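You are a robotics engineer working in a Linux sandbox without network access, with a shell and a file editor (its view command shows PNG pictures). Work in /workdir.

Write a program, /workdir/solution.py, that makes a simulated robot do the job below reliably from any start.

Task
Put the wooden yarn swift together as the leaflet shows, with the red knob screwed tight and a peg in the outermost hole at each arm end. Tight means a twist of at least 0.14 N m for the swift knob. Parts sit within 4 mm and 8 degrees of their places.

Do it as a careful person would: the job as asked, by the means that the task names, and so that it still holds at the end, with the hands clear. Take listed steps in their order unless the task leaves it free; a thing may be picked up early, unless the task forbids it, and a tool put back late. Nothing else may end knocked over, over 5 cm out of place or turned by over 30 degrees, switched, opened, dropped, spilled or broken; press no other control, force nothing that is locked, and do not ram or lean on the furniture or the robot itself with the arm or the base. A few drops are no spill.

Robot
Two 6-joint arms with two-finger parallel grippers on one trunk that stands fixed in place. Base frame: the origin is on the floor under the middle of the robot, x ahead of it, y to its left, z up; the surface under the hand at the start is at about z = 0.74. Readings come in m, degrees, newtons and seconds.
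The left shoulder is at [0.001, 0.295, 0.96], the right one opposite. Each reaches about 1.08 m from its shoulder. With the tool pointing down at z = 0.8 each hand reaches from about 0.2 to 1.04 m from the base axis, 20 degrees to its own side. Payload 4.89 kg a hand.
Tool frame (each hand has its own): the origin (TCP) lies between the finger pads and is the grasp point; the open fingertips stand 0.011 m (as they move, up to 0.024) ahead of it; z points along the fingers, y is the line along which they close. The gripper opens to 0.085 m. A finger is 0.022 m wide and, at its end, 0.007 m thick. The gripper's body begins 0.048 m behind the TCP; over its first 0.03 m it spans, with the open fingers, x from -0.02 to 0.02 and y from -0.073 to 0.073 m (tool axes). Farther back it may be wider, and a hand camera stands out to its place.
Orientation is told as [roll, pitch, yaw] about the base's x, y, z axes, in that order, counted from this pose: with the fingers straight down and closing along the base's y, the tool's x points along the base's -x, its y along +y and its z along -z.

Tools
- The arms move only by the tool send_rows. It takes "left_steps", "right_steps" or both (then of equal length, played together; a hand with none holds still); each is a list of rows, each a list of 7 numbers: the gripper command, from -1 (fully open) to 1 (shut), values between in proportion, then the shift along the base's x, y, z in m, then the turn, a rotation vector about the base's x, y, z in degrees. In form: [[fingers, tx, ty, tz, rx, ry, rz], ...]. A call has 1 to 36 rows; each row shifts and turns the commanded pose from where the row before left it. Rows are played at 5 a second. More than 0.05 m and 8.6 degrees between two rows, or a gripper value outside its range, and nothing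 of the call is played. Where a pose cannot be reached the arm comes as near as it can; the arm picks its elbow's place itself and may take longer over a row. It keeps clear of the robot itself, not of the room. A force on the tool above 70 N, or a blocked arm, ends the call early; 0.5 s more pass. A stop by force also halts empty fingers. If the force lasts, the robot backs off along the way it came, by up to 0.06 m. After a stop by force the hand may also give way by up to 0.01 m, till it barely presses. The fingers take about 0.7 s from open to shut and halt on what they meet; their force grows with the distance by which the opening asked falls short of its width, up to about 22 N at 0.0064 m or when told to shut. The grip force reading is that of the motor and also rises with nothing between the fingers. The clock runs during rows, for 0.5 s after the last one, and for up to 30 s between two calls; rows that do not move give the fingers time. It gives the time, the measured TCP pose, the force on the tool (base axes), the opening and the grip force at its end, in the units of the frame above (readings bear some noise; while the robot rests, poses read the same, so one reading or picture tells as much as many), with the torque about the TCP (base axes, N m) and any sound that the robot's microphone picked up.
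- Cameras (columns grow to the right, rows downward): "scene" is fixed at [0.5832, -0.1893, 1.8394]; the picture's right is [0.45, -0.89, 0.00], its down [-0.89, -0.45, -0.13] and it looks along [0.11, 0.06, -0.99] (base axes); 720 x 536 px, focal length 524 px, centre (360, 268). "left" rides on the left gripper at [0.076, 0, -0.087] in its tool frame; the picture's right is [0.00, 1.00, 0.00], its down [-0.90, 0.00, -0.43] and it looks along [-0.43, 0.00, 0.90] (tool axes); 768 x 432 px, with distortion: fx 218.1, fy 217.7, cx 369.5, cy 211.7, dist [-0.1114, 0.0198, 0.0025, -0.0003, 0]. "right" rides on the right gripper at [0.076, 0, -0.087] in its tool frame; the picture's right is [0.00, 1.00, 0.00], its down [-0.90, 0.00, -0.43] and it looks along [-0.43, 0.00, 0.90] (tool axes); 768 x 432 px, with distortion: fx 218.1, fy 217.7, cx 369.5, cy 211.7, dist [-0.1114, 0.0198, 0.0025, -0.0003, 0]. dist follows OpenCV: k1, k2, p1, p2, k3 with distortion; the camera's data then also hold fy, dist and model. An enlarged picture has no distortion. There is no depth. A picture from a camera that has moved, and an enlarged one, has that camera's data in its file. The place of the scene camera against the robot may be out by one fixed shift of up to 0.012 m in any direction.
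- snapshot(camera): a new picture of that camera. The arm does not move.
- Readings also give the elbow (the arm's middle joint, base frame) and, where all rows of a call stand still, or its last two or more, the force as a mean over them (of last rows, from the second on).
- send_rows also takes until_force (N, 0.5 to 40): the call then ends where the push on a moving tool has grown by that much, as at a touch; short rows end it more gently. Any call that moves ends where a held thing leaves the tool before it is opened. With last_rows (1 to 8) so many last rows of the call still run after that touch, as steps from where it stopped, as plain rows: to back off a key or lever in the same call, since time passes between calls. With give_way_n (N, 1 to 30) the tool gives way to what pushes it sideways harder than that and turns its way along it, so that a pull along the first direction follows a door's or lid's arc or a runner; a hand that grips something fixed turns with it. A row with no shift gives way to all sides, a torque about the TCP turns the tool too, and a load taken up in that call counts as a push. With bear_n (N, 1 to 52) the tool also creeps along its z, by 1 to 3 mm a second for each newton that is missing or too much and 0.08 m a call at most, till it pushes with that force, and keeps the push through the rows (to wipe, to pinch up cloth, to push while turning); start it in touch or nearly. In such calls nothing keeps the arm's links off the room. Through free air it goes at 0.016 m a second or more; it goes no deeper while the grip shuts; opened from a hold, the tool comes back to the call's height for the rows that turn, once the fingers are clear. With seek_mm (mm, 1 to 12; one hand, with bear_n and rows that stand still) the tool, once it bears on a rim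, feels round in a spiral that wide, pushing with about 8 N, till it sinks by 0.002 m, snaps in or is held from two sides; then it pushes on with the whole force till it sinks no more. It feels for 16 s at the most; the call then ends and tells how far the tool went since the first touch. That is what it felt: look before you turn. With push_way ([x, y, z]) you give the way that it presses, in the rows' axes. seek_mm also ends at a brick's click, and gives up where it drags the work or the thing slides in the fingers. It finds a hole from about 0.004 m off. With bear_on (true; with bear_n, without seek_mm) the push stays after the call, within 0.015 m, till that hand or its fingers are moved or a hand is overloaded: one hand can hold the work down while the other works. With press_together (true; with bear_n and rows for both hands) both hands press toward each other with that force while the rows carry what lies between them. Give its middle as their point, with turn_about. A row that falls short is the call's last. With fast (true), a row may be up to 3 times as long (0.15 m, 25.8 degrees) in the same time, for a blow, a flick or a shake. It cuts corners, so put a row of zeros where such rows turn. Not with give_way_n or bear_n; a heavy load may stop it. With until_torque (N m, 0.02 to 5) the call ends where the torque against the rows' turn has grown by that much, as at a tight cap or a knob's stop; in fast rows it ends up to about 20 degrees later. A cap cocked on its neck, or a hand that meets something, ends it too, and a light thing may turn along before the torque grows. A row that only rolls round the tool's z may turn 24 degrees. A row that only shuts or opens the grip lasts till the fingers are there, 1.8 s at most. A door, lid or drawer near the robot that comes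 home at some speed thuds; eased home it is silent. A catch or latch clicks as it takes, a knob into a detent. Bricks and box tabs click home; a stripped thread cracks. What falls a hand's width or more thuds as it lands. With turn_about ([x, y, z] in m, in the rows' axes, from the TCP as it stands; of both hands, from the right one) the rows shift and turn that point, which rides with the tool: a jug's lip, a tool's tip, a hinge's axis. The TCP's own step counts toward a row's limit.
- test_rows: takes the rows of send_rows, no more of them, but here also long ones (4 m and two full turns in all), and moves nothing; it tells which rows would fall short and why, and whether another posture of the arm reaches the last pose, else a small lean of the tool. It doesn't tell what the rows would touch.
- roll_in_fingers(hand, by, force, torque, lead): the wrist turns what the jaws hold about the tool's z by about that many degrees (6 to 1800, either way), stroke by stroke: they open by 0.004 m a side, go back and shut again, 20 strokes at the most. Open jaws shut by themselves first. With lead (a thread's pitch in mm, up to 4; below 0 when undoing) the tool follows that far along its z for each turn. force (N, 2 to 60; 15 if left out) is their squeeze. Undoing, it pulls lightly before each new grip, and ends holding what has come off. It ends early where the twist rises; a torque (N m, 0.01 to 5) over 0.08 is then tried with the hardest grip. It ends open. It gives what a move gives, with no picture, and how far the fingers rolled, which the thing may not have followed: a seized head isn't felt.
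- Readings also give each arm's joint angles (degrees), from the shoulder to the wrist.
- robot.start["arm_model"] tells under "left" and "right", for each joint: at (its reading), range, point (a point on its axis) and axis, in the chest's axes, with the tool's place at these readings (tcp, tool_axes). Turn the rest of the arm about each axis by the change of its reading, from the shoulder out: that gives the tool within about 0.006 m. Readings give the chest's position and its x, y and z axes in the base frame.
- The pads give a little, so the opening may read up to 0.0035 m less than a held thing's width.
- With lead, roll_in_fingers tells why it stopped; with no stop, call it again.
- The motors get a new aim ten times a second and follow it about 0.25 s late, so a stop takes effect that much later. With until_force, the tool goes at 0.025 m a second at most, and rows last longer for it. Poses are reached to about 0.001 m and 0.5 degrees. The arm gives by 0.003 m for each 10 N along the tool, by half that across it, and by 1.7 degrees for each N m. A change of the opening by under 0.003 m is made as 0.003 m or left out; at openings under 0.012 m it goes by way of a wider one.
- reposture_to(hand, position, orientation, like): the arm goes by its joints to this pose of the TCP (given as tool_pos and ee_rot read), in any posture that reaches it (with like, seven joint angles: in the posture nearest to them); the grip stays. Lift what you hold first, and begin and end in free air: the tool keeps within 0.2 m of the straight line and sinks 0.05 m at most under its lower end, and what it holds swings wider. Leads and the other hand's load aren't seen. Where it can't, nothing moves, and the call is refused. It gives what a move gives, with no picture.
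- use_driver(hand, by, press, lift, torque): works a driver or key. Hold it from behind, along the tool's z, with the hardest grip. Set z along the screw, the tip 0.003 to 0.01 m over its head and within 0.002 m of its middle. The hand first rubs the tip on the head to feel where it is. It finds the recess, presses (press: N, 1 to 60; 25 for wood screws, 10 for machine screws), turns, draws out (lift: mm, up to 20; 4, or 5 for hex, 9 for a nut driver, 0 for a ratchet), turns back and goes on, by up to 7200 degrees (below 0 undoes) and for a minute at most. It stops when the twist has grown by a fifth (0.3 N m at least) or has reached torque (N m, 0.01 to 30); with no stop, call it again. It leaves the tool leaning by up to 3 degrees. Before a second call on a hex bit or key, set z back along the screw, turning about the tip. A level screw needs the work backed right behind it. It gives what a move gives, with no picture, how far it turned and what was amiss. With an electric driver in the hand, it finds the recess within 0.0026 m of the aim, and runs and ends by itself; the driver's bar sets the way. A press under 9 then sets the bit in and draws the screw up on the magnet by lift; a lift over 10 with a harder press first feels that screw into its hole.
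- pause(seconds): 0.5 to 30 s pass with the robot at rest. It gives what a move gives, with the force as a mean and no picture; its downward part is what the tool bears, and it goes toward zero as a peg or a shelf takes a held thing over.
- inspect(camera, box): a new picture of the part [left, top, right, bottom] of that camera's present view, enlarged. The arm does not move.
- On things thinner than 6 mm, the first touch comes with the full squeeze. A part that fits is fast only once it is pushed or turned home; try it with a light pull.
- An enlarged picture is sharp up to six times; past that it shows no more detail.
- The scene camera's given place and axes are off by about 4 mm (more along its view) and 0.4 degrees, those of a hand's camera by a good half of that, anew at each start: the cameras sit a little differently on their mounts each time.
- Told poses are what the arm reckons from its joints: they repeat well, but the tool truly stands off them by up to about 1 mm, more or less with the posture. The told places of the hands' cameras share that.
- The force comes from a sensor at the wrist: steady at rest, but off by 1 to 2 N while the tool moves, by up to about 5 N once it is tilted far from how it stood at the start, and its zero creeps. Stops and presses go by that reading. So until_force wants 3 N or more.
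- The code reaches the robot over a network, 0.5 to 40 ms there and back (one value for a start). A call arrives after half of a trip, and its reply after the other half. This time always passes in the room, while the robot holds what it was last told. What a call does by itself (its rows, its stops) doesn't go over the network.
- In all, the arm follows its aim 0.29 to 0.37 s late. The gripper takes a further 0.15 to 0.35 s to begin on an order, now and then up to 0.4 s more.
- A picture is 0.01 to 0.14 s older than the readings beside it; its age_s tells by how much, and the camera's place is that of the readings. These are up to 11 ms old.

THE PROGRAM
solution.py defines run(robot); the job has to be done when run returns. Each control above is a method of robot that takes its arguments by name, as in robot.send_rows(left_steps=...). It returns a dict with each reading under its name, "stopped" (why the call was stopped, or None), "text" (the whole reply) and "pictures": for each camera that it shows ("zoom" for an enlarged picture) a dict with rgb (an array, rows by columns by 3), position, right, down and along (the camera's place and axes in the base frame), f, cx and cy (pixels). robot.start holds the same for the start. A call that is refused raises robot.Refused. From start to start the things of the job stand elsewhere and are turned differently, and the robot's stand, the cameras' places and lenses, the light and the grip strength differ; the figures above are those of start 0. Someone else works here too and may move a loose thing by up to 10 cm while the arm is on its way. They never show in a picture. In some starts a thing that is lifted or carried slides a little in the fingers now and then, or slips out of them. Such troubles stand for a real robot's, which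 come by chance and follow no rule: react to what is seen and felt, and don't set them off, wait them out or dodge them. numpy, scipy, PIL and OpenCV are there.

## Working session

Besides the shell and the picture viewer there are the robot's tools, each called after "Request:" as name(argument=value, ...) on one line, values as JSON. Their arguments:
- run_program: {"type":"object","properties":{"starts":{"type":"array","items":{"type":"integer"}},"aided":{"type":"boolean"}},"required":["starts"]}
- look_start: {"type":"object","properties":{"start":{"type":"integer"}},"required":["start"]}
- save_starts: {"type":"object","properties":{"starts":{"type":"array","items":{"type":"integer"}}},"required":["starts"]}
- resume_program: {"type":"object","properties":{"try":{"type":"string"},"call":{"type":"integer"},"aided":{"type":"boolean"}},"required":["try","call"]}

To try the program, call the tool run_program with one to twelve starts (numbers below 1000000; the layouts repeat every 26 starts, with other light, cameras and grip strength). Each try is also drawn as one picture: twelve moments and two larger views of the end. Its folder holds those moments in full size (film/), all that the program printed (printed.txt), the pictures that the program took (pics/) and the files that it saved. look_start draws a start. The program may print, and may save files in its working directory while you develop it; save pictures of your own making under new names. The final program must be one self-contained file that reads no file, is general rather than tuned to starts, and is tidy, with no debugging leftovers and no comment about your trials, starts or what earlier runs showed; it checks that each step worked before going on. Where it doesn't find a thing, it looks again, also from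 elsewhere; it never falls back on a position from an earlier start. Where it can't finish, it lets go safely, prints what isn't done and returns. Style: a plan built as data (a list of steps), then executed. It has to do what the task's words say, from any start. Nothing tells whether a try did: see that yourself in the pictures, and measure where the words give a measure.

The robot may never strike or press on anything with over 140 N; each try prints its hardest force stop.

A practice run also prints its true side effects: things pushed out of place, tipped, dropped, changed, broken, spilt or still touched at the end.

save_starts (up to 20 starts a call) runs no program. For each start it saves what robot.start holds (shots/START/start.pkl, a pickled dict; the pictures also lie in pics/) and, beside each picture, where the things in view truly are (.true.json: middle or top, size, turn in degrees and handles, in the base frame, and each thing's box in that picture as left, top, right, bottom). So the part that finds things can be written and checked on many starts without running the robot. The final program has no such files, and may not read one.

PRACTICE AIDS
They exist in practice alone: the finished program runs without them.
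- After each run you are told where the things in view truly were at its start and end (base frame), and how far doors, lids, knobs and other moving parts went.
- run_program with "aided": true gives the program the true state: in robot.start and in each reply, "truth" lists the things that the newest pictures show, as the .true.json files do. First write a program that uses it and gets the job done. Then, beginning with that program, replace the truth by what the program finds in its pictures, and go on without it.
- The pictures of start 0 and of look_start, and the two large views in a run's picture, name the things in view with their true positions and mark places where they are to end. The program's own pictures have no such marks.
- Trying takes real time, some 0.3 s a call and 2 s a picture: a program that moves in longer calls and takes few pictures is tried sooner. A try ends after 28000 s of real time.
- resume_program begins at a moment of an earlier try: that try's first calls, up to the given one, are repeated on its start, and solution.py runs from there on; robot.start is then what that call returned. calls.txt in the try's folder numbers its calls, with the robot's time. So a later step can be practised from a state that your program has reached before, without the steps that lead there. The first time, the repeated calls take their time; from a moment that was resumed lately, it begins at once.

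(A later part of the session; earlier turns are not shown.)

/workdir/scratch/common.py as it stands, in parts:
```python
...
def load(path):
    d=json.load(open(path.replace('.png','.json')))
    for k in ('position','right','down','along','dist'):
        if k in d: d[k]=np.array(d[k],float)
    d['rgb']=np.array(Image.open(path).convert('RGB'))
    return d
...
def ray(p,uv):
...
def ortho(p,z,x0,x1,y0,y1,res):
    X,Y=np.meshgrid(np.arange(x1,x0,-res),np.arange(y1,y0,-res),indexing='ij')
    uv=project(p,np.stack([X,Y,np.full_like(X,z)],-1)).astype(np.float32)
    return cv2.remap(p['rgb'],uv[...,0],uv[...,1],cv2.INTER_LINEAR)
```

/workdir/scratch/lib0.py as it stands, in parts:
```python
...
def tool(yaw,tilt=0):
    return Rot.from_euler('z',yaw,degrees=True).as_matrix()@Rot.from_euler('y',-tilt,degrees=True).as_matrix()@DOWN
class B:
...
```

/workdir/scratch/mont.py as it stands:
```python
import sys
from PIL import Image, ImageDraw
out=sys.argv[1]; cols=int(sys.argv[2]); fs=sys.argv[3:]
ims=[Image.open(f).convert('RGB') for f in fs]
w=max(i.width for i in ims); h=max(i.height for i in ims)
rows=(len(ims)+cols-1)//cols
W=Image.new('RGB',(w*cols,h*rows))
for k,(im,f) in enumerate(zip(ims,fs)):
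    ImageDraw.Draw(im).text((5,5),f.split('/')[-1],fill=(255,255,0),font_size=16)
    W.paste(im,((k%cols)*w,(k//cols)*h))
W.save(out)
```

View /workdir/scratch/a.png

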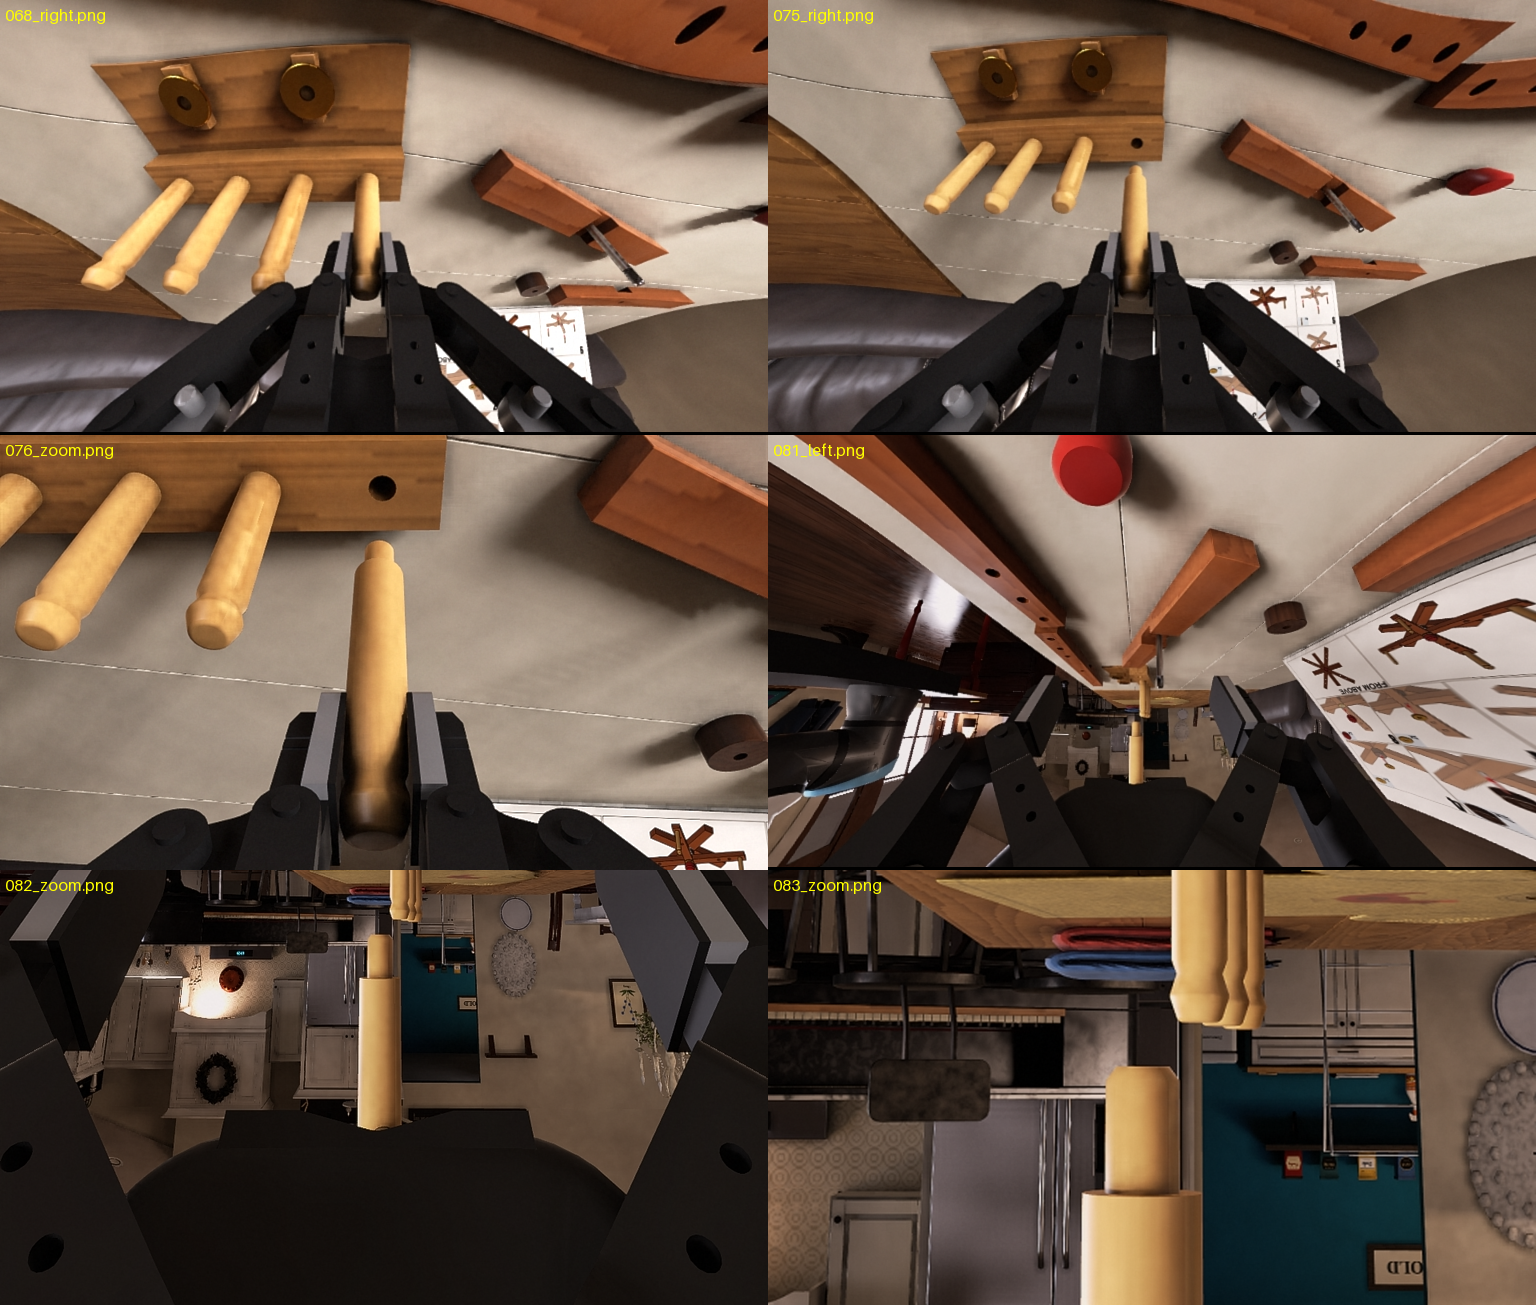

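```bash
cd /workdir; cat scratch/lib0.py > solution.py; cat >> solution.py <<'E'
def run(robot):
    b=B(robot)
    R=tool(0,10)
    off=R@np.array([0.076,0,-0.087])
    rows={}
    for h,y in (('left',0.14),('right',-0.40)):
        rows[h]=b.rows(h,np.array([0.63,y,1.17])-off,R,step=0.045)
    n=max(len(r) for r in rows.values())
    robot.send_rows(**{h+'_steps':[[float(x) for x in q] for q in r]+[[-1,0,0,0,0,0,0]]*(n+3-len(r)) for h,r in rows.items()})
    robot.snapshot(camera='left'); robot.snapshot(camera='right')
E
```

```text
(no output)
```

Request:
run_program(starts=[0,1,2,3,4,5,6,7,8,9,10,11])

```text
start 0: the program ran to its end; ended at 2 s after 3 calls; force stops 0; side effects: none; picture: runs/008_start0/film.png
truly, at the start (base frame, m): 
truly, at the end (base frame, m):

start 1: the program ran to its end; ended at 2 s after 3 calls; force stops 0; side effects: none; picture: runs/008_start1/film.png
truly, at the start (base frame, m): 
truly, at the end (base frame, m):

start 2: the program ran to its end; ended at 3 s after 3 calls; force stops 0; side effects: none; picture: runs/008_start2/film.png
truly, at the start (base frame, m): 
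truly, at the end (base frame, m):

start 3: the program ran to its end; ended at 3 s after 3 calls; force stops 0; side effects: none; picture: runs/008_start3/film.png
truly, at the start (base frame, m): 
truly, at the end (base frame, m):

start 4: the program ran to its end; ended at 3 s after 3 calls; force stops 0; side effects: none; picture: runs/008_start4/film.png
truly, at the start (base frame, m): 
truly, at the end (base frame, m):

start 5: the program ran to its end; ended at 3 s after 3 calls; force stops 0; side effects: none; picture: runs/008_start5/film.png
truly, at the start (base frame, m): 
truly, at the end (base frame, m):

start 6: the program ran to its end; ended at 3 s after 3 calls; force stops 0; side effects: none; picture: runs/008_start6/film.png
truly, at the start (base frame, m): 
truly, at the end (base frame, m):

start 7: the program ran to its end; ended at 2 s after 3 calls; force stops 0; side effects: none; picture: runs/008_start7/film.png
truly, at the start (base frame, m): 
truly, at the end (base frame, m):

start 8: the program ran to its end; ended at 3 s after 3 calls; force stops 0; side effects: none; picture: runs/008_start8/film.png
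truly, at the start (base frame, m): 
truly, at the end (base frame, m):

start 9: the program ran to its end; ended at 3 s after 3 calls; force stops 0; side effects: none; picture: runs/008_start9/film.png
truly, at the start (base frame, m): 
truly, at the end (base frame, m):

start 10: the program ran to its end; ended at 3 s after 3 calls; force stops 0; side effects: none; picture: runs/008_start10/film.png
truly, at the start (base frame, m): 
truly, at the end (base frame, m):

start 11: the program ran to its end; ended at 4 s after 3 calls; force stops 0; side effects: none; picture: runs/008_start11/film.png
truly, at the start (base frame, m): 
truly, at the end (base frame, m):
```

Request:
run_program(starts=[12,13,14,15,16,17,18,19,20,21,22,23])

```text
start 12: the program ran to its end; ended at 2 s after 3 calls; force stops 0; side effects: none; picture: runs/009_start12/film.png
truly, at the start (base frame, m): 
truly, at the end (base frame, m):

start 13: the program ran to its end; ended at 3 s after 3 calls; force stops 0; side effects: none; picture: runs/009_start13/film.png
truly, at the start (base frame, m): 
truly, at the end (base frame, m):

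start 14: the program ran to its end; ended at 3 s after 3 calls; force stops 0; side effects: none; picture: runs/009_start14/film.png
truly, at the start (base frame, m): 
truly, at the end (base frame, m):

start 15: the program ran to its end; ended at 2 s after 3 calls; force stops 0; side effects: none; picture: runs/009_start15/film.png
truly, at the start (base frame, m): 
truly, at the end (base frame, m):

start 16: the program ran to its end; ended at 2 s after 3 calls; force stops 0; side effects: none; picture: runs/009_start16/film.png
truly, at the start (base frame, m): 
truly, at the end (base frame, m):

start 17: the program ran to its end; ended at 3 s after 3 calls; force stops 0; side effects: none; picture: runs/009_start17/film.png
truly, at the start (base frame, m): 
truly, at the end (base frame, m):

start 18: the program ran to its end; ended at 3 s after 3 calls; force stops 0; side effects: none; picture: runs/009_start18/film.png
truly, at the start (base frame, m): 
truly, at the end (base frame, m):

start 19: the program ran to its end; ended at 2 s after 3 calls; force stops 0; side effects: none; picture: runs/009_start19/film.png
truly, at the start (base frame, m): 
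truly, at the end (base frame, m):

start 20: the program ran to its end; ended at 3 s after 3 calls; force stops 0; side effects: none; picture: runs/009_start20/film.png
truly, at the start (base frame, m): 
truly, at the end (base frame, m):

start 21: the program ran to its end; ended at 2 s after 3 calls; force stops 0; side effects: none; picture: runs/009_start21/film.png
truly, at the start (base frame, m): 
truly, at the end (base frame, m):

start 22: the program ran to its end; ended at 2 s after 3 calls; force stops 0; side effects: none; picture: runs/009_start22/film.png
truly, at the start (base frame, m): 
truly, at the end (base frame, m):

start 23: the program ran to its end; ended at 2 s after 3 calls; force stops 0; side effects: none; picture: runs/009_start23/film.png
truly, at the start (base frame, m): 
truly, at the end (base frame, m):
```

Request:
run_program(starts=[24,25,26,27,28,29,30,31,32,33,34,35])

```text
start 24: the program ran to its end; ended at 2 s after 3 calls; force stops 0; side effects: none; picture: runs/010_start24/film.png
truly, at the start (base frame, m): 
truly, at the end (base frame, m):

start 25: the program ran to its end; ended at 2 s after 3 calls; force stops 0; side effects: none; picture: runs/010_start25/film.png
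truly, at the start (base frame, m): 
truly, at the end (base frame, m):

start 26: the program ran to its end; ended at 2 s after 3 calls; force stops 0; side effects: none; picture: runs/010_start26/film.png
truly, at the start (base frame, m): 
truly, at the end (base frame, m):

start 27: the program ran to its end; ended at 3 s after 3 calls; force stops 0; side effects: none; picture: runs/010_start27/film.png
truly, at the start (base frame, m): 
truly, at the end (base frame, m):

start 28: the program ran to its end; ended at 2 s after 3 calls; force stops 0; side effects: none; picture: runs/010_start28/film.png
truly, at the start (base frame, m): 
truly, at the end (base frame, m):

start 29: the program ran to its end; ended at 3 s after 3 calls; force stops 0; side effects: none; picture: runs/010_start29/film.png
truly, at the start (base frame, m): 
truly, at the end (base frame, m):

start 30: the program ran to its end; ended at 3 s after 3 calls; force stops 0; side effects: none; picture: runs/010_start30/film.png
truly, at the start (base frame, m): 
truly, at the end (base frame, m):

start 31: the program ran to its end; ended at 2 s after 3 calls; force stops 0; side effects: none; picture: runs/010_start31/film.png
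truly, at the start (base frame, m): 
truly, at the end (base frame, m):

start 32: the program ran to its end; ended at 3 s after 3 calls; force stops 0; side effects: none; picture: runs/010_start32/film.png
truly, at the start (base frame, m): 
truly, at the end (base frame, m):

start 33: the program ran to its end; ended at 2 s after 3 calls; force stops 0; side effects: none; picture: runs/010_start33/film.png
truly, at the start (base frame, m): 
truly, at the end (base frame, m):

start 34: the program ran to its end; ended at 3 s after 3 calls; force stops 0; side effects: none; picture: runs/010_start34/film.png
truly, at the start (base frame, m): 
truly, at the end (base frame, m):

start 35: the program ran to its end; ended at 3 s after 3 calls; force stops 0; side effects: none; picture: runs/010_start35/film.png
truly, at the start (base frame, m): 
truly, at the end (base frame, m):
```

```bash
cd /workdir; mkdir -p data/survey; for d in runs/008_* runs/009_* runs/010_*; do s=${d##*start}; for h in left right; do f=$(ls $d/pics/00[23]_$h.png); cp $f data/survey/${s}_$h.png; cp ${f%.png}.json data/survey/${s}_$h.json; done; done; python3 scratch/mont.py scratch/a.png 2 data/survey/{7,2,23}_{left,right}.png
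cat > scratch/orth2.py <<'E'
import sys; sys.path.insert(0,'scratch')
from common import *
ims=[]
for s in range(26):
    L=ortho(load(f'data/survey/{s}_left.png'),0.76,0.55,1.15,-0.75,0.45,0.0025)[:240,:480]
    R=ortho(load(f'data/survey/{s}_right.png'),0.76,0.55,1.15,-0.75,0.45,0.0025)[:240,:480]
    o=np.hstack([L[:,:232],R[:,232:]]).copy()
    for x in np.arange(0.6,1.15,0.1):
        r=int((1.15-x)/0.0025); cv2.line(o,(0,r),(6,r),(0,255,0),1); cv2.putText(o,f'{x:.1f}',(6,r),0,0.3,(255,255,0))
    for y in np.arange(-0.7,0.45,0.1):
        c=int((0.45-y)/0.0025); cv2.line(o,(c,232),(c,240),(0,255,0),1); cv2.putText(o,f'{y:.1f}',(c,232),0,0.3,(255,255,0))
    cv2.putText(o,str(s),(430,30),0,0.8,(0,255,255),2)
    ims.append(o)
while len(ims)%4: ims.append(ims[0]*0)
Image.fromarray(np.vstack([np.hstack(ims[i:i+4]) for i in range(0,len(ims),4)])).save('scratch/b.png')
E
python3 scratch/orth2.py
```

```text
(no output)
```

View /workdir/scratch/a.png

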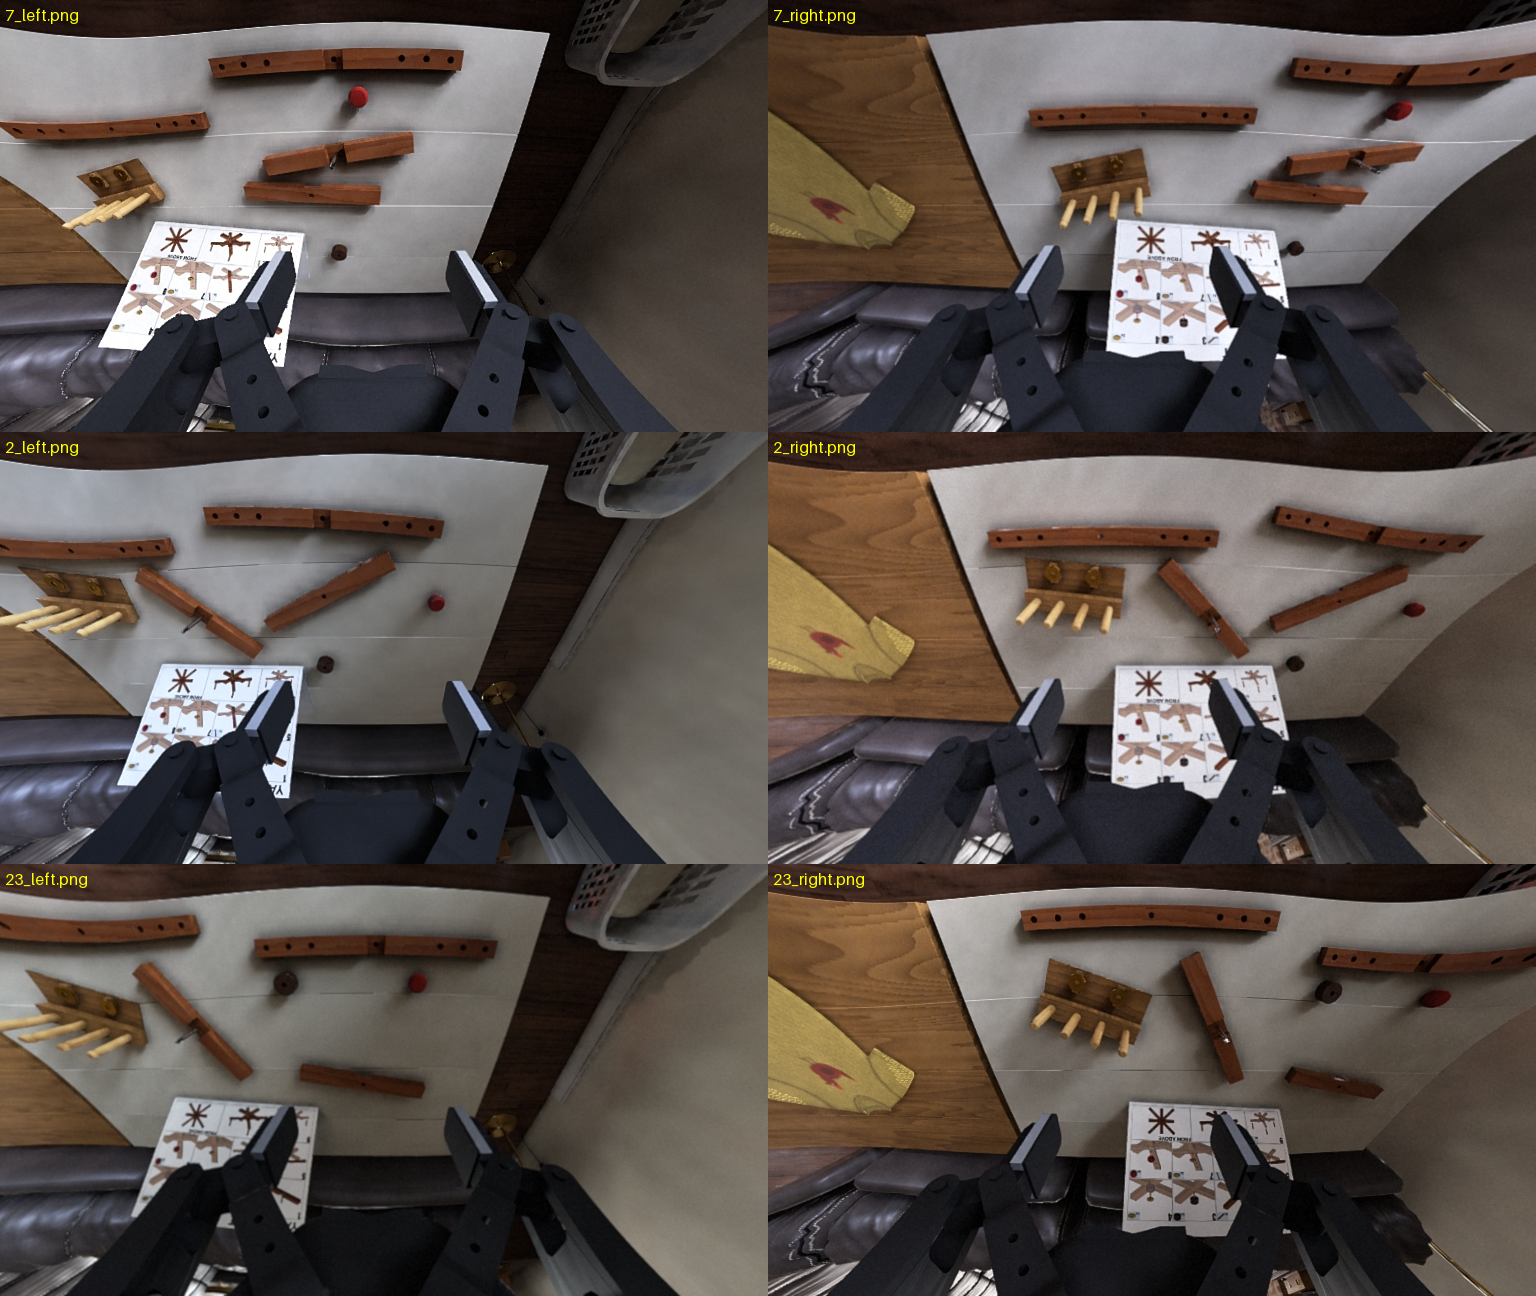

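View /workdir/scratch/b.png

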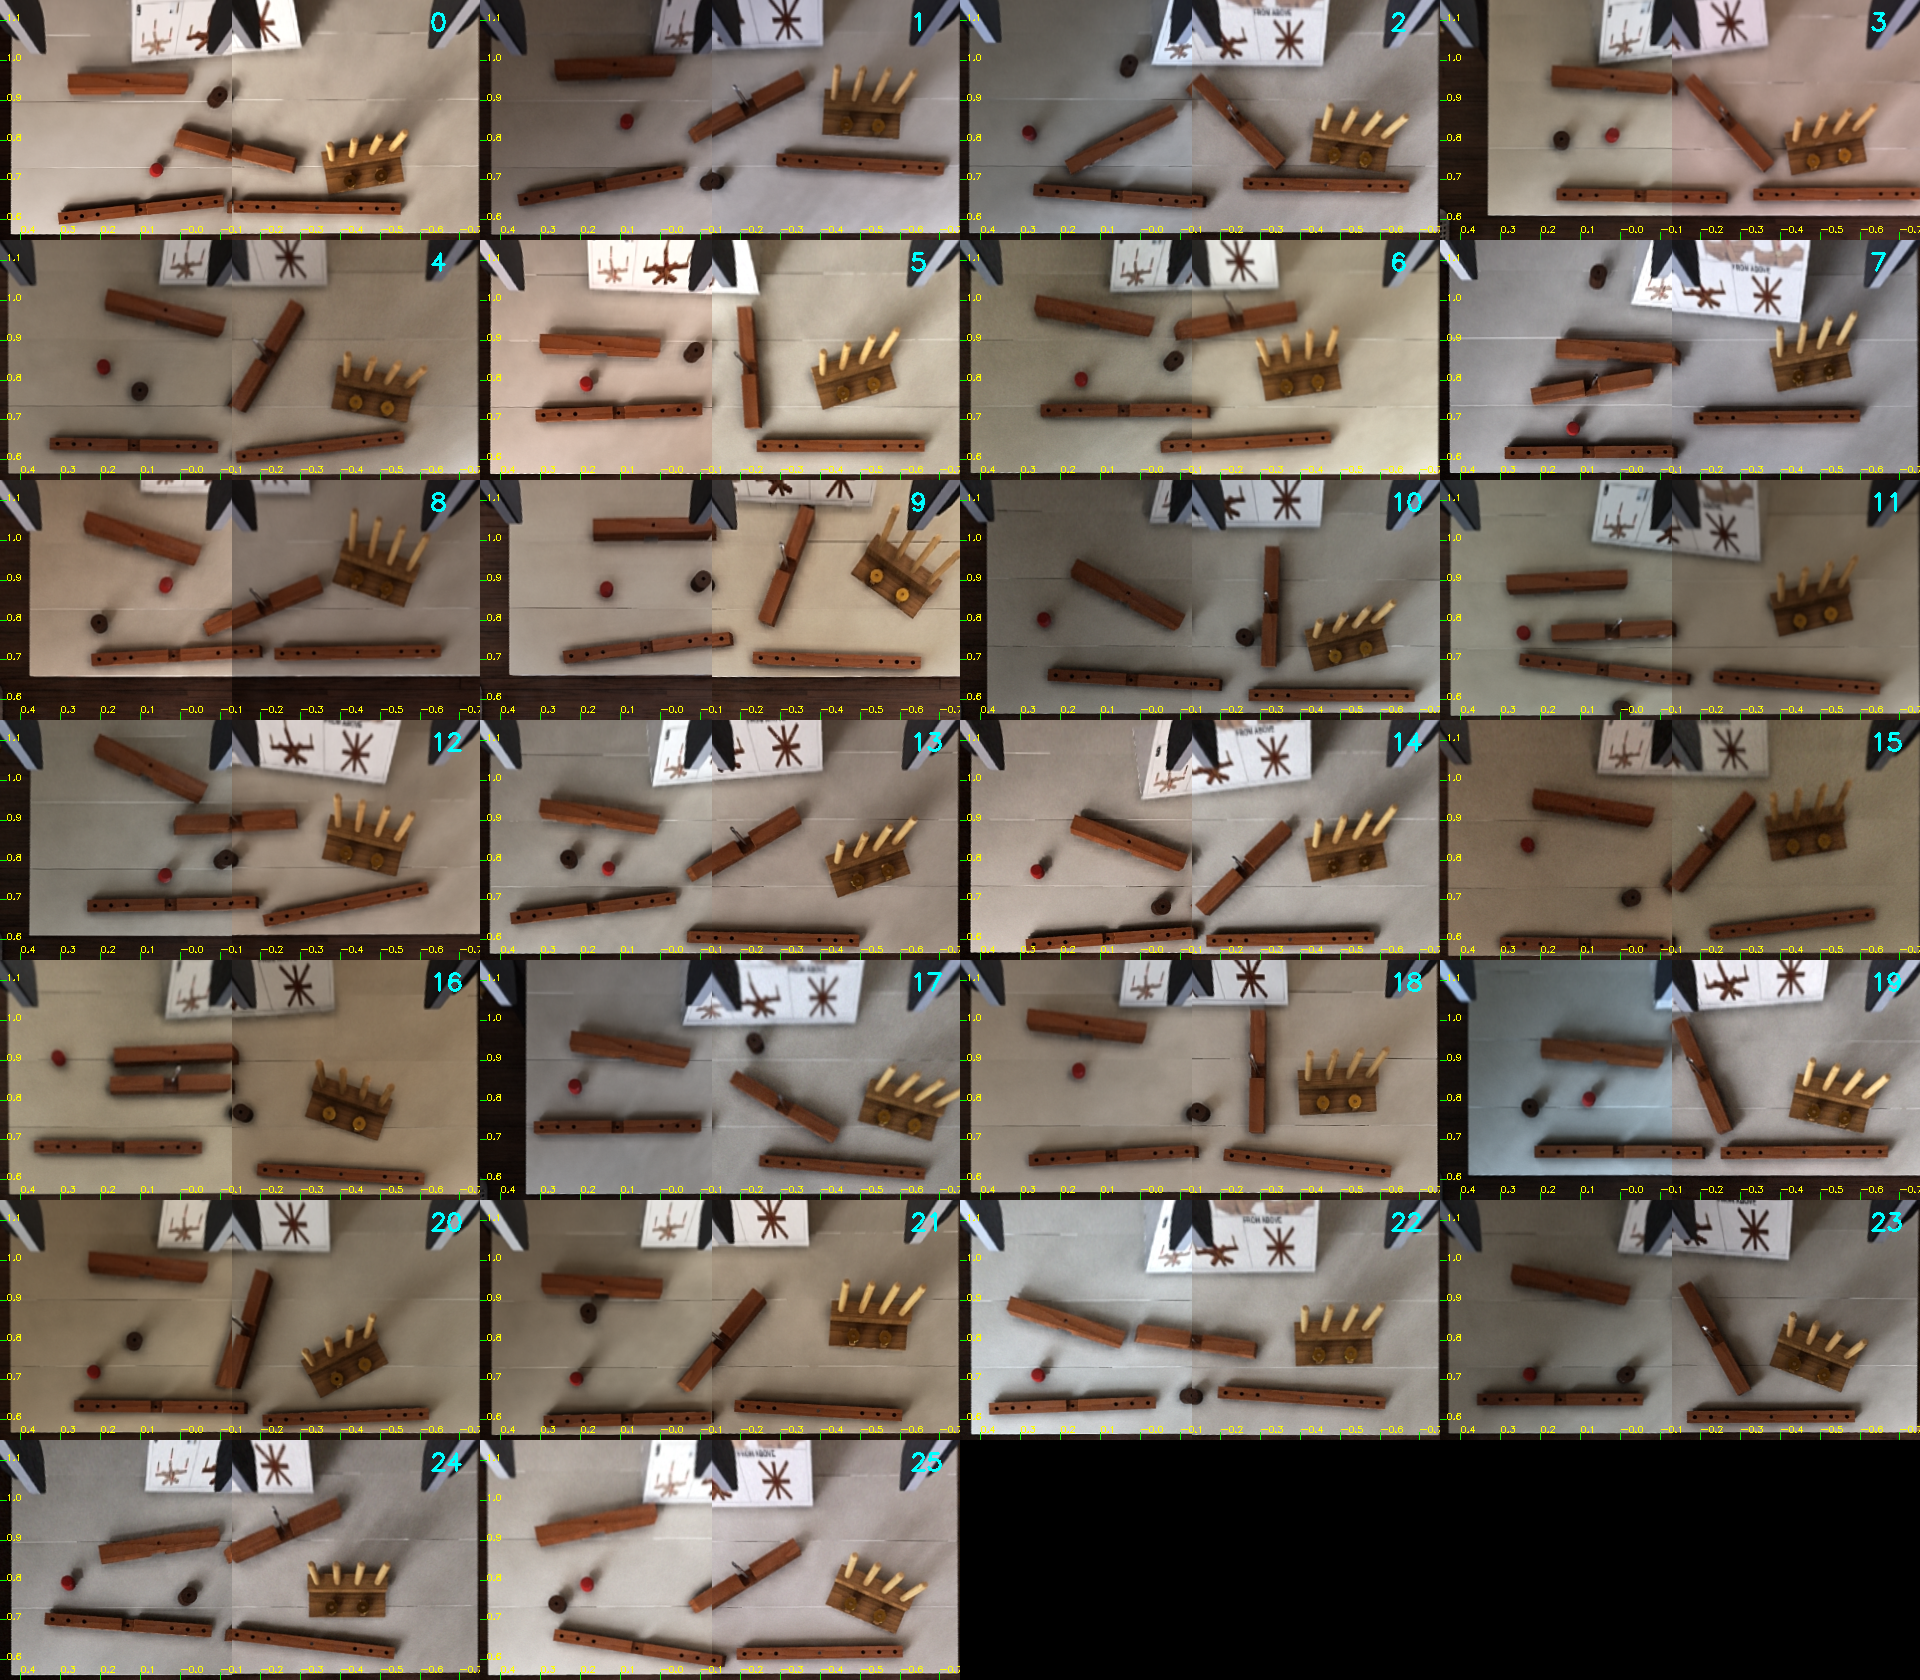

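```bash
cd /workdir; cat > scratch/t1.py <<'E'
import sys; sys.path.insert(0,'scratch')
from common import *
np.set_printoptions(precision=4,suppress=True)
def tri(obs):
    A=np.zeros((3,3));b=np.zeros(3)
    for p,uv in obs:
        d=ray(p,uv); d/=np.linalg.norm(d); M=np.eye(3)-np.outer(d,d); A+=M; b+=M@p['position']
    return np.linalg.solve(A,b)
L=load('data/survey/7_left.png');R=load('data/survey/7_right.png');S=load('shots/7/pics/000_scene.png')
a=tri([(L,(156,222)),(R,(350,220))]);b=tri([(L,(304,234)),(R,(508,231))]);c=tri([(L,(99,346)),(R,(339,357))])
print(a,b,c,np.linalg.norm(a-b),np.linalg.norm(a-c),np.degrees(np.arcsin((c-a)[2]/np.linalg.norm(a-c))))
# lower arm / pegs sizes from peg picture
p=load('runs/007_start0/pics/083_zoom.png'); d=(np.array([0.75,-0.15,0.86])-p['position'])
for n,uv in dict(tl=(1106-768,1085-870),tr=(1177-768,1085-870),el=(1113-768,1067-870),er=(1170-768,1067-870),sl=(1082-768,1194-870),sr=(1202-768,1194-870)).items():
    r=ray(p,uv); t=(-0.15-p['position'][1])/r[1]; print(n,(p['position']+t*r)*1000)
ims=[]
for s in (1,10,19,15):
  row=[]
  for h in ('left','right'):
    o=ortho(load(f'data/survey/{s}_{h}.png'),0.76,0.52,1.12,*((-0.3,0.45) if h=='left' else (-0.75,0)),0.0025)[:240,:300].astype(float)
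    o=cv2.GaussianBlur(o,(0,0),0.7)
    w=np.median(o[40:200,30:270].reshape(-1,3),0); o=o/w
    a=np.log((o[...,0]+.03)/(o[...,1]+.03)); b=np.log((o[...,1]+.03)/(o[...,2]+.03))
    f=lambda m,lo,hi: cv2.applyColorMap(np.clip((m-lo)/(hi-lo)*255,0,255).astype(np.uint8),cv2.COLORMAP_TURBO)[...,::-1]
    row+= [np.clip(o*170,0,255).astype(np.uint8),f(a,0,1),f(b,0,1)]
  ims.append(np.hstack(row))
Image.fromarray(np.vstack(ims)).save('scratch/a.png')
E
python3 scratch/t1.py
```

```text
[ 0.961  -0.4478  0.7502] [ 0.9972 -0.0299  0.7507] [ 1.1084 -0.4606  1.007 ] 0.41944186317415216 0.29642069162989787 60.06043920499937
tl [ 743.1907 -150.      860.5932]
tr [ 752.8203 -150.      860.5758]
el [ 744.1196 -150.      858.2861]
er [ 751.8741 -150.      858.2722]
sl [ 740.1329 -150.      874.2648]
sr [ 756.1136 -150.      874.2347]
```

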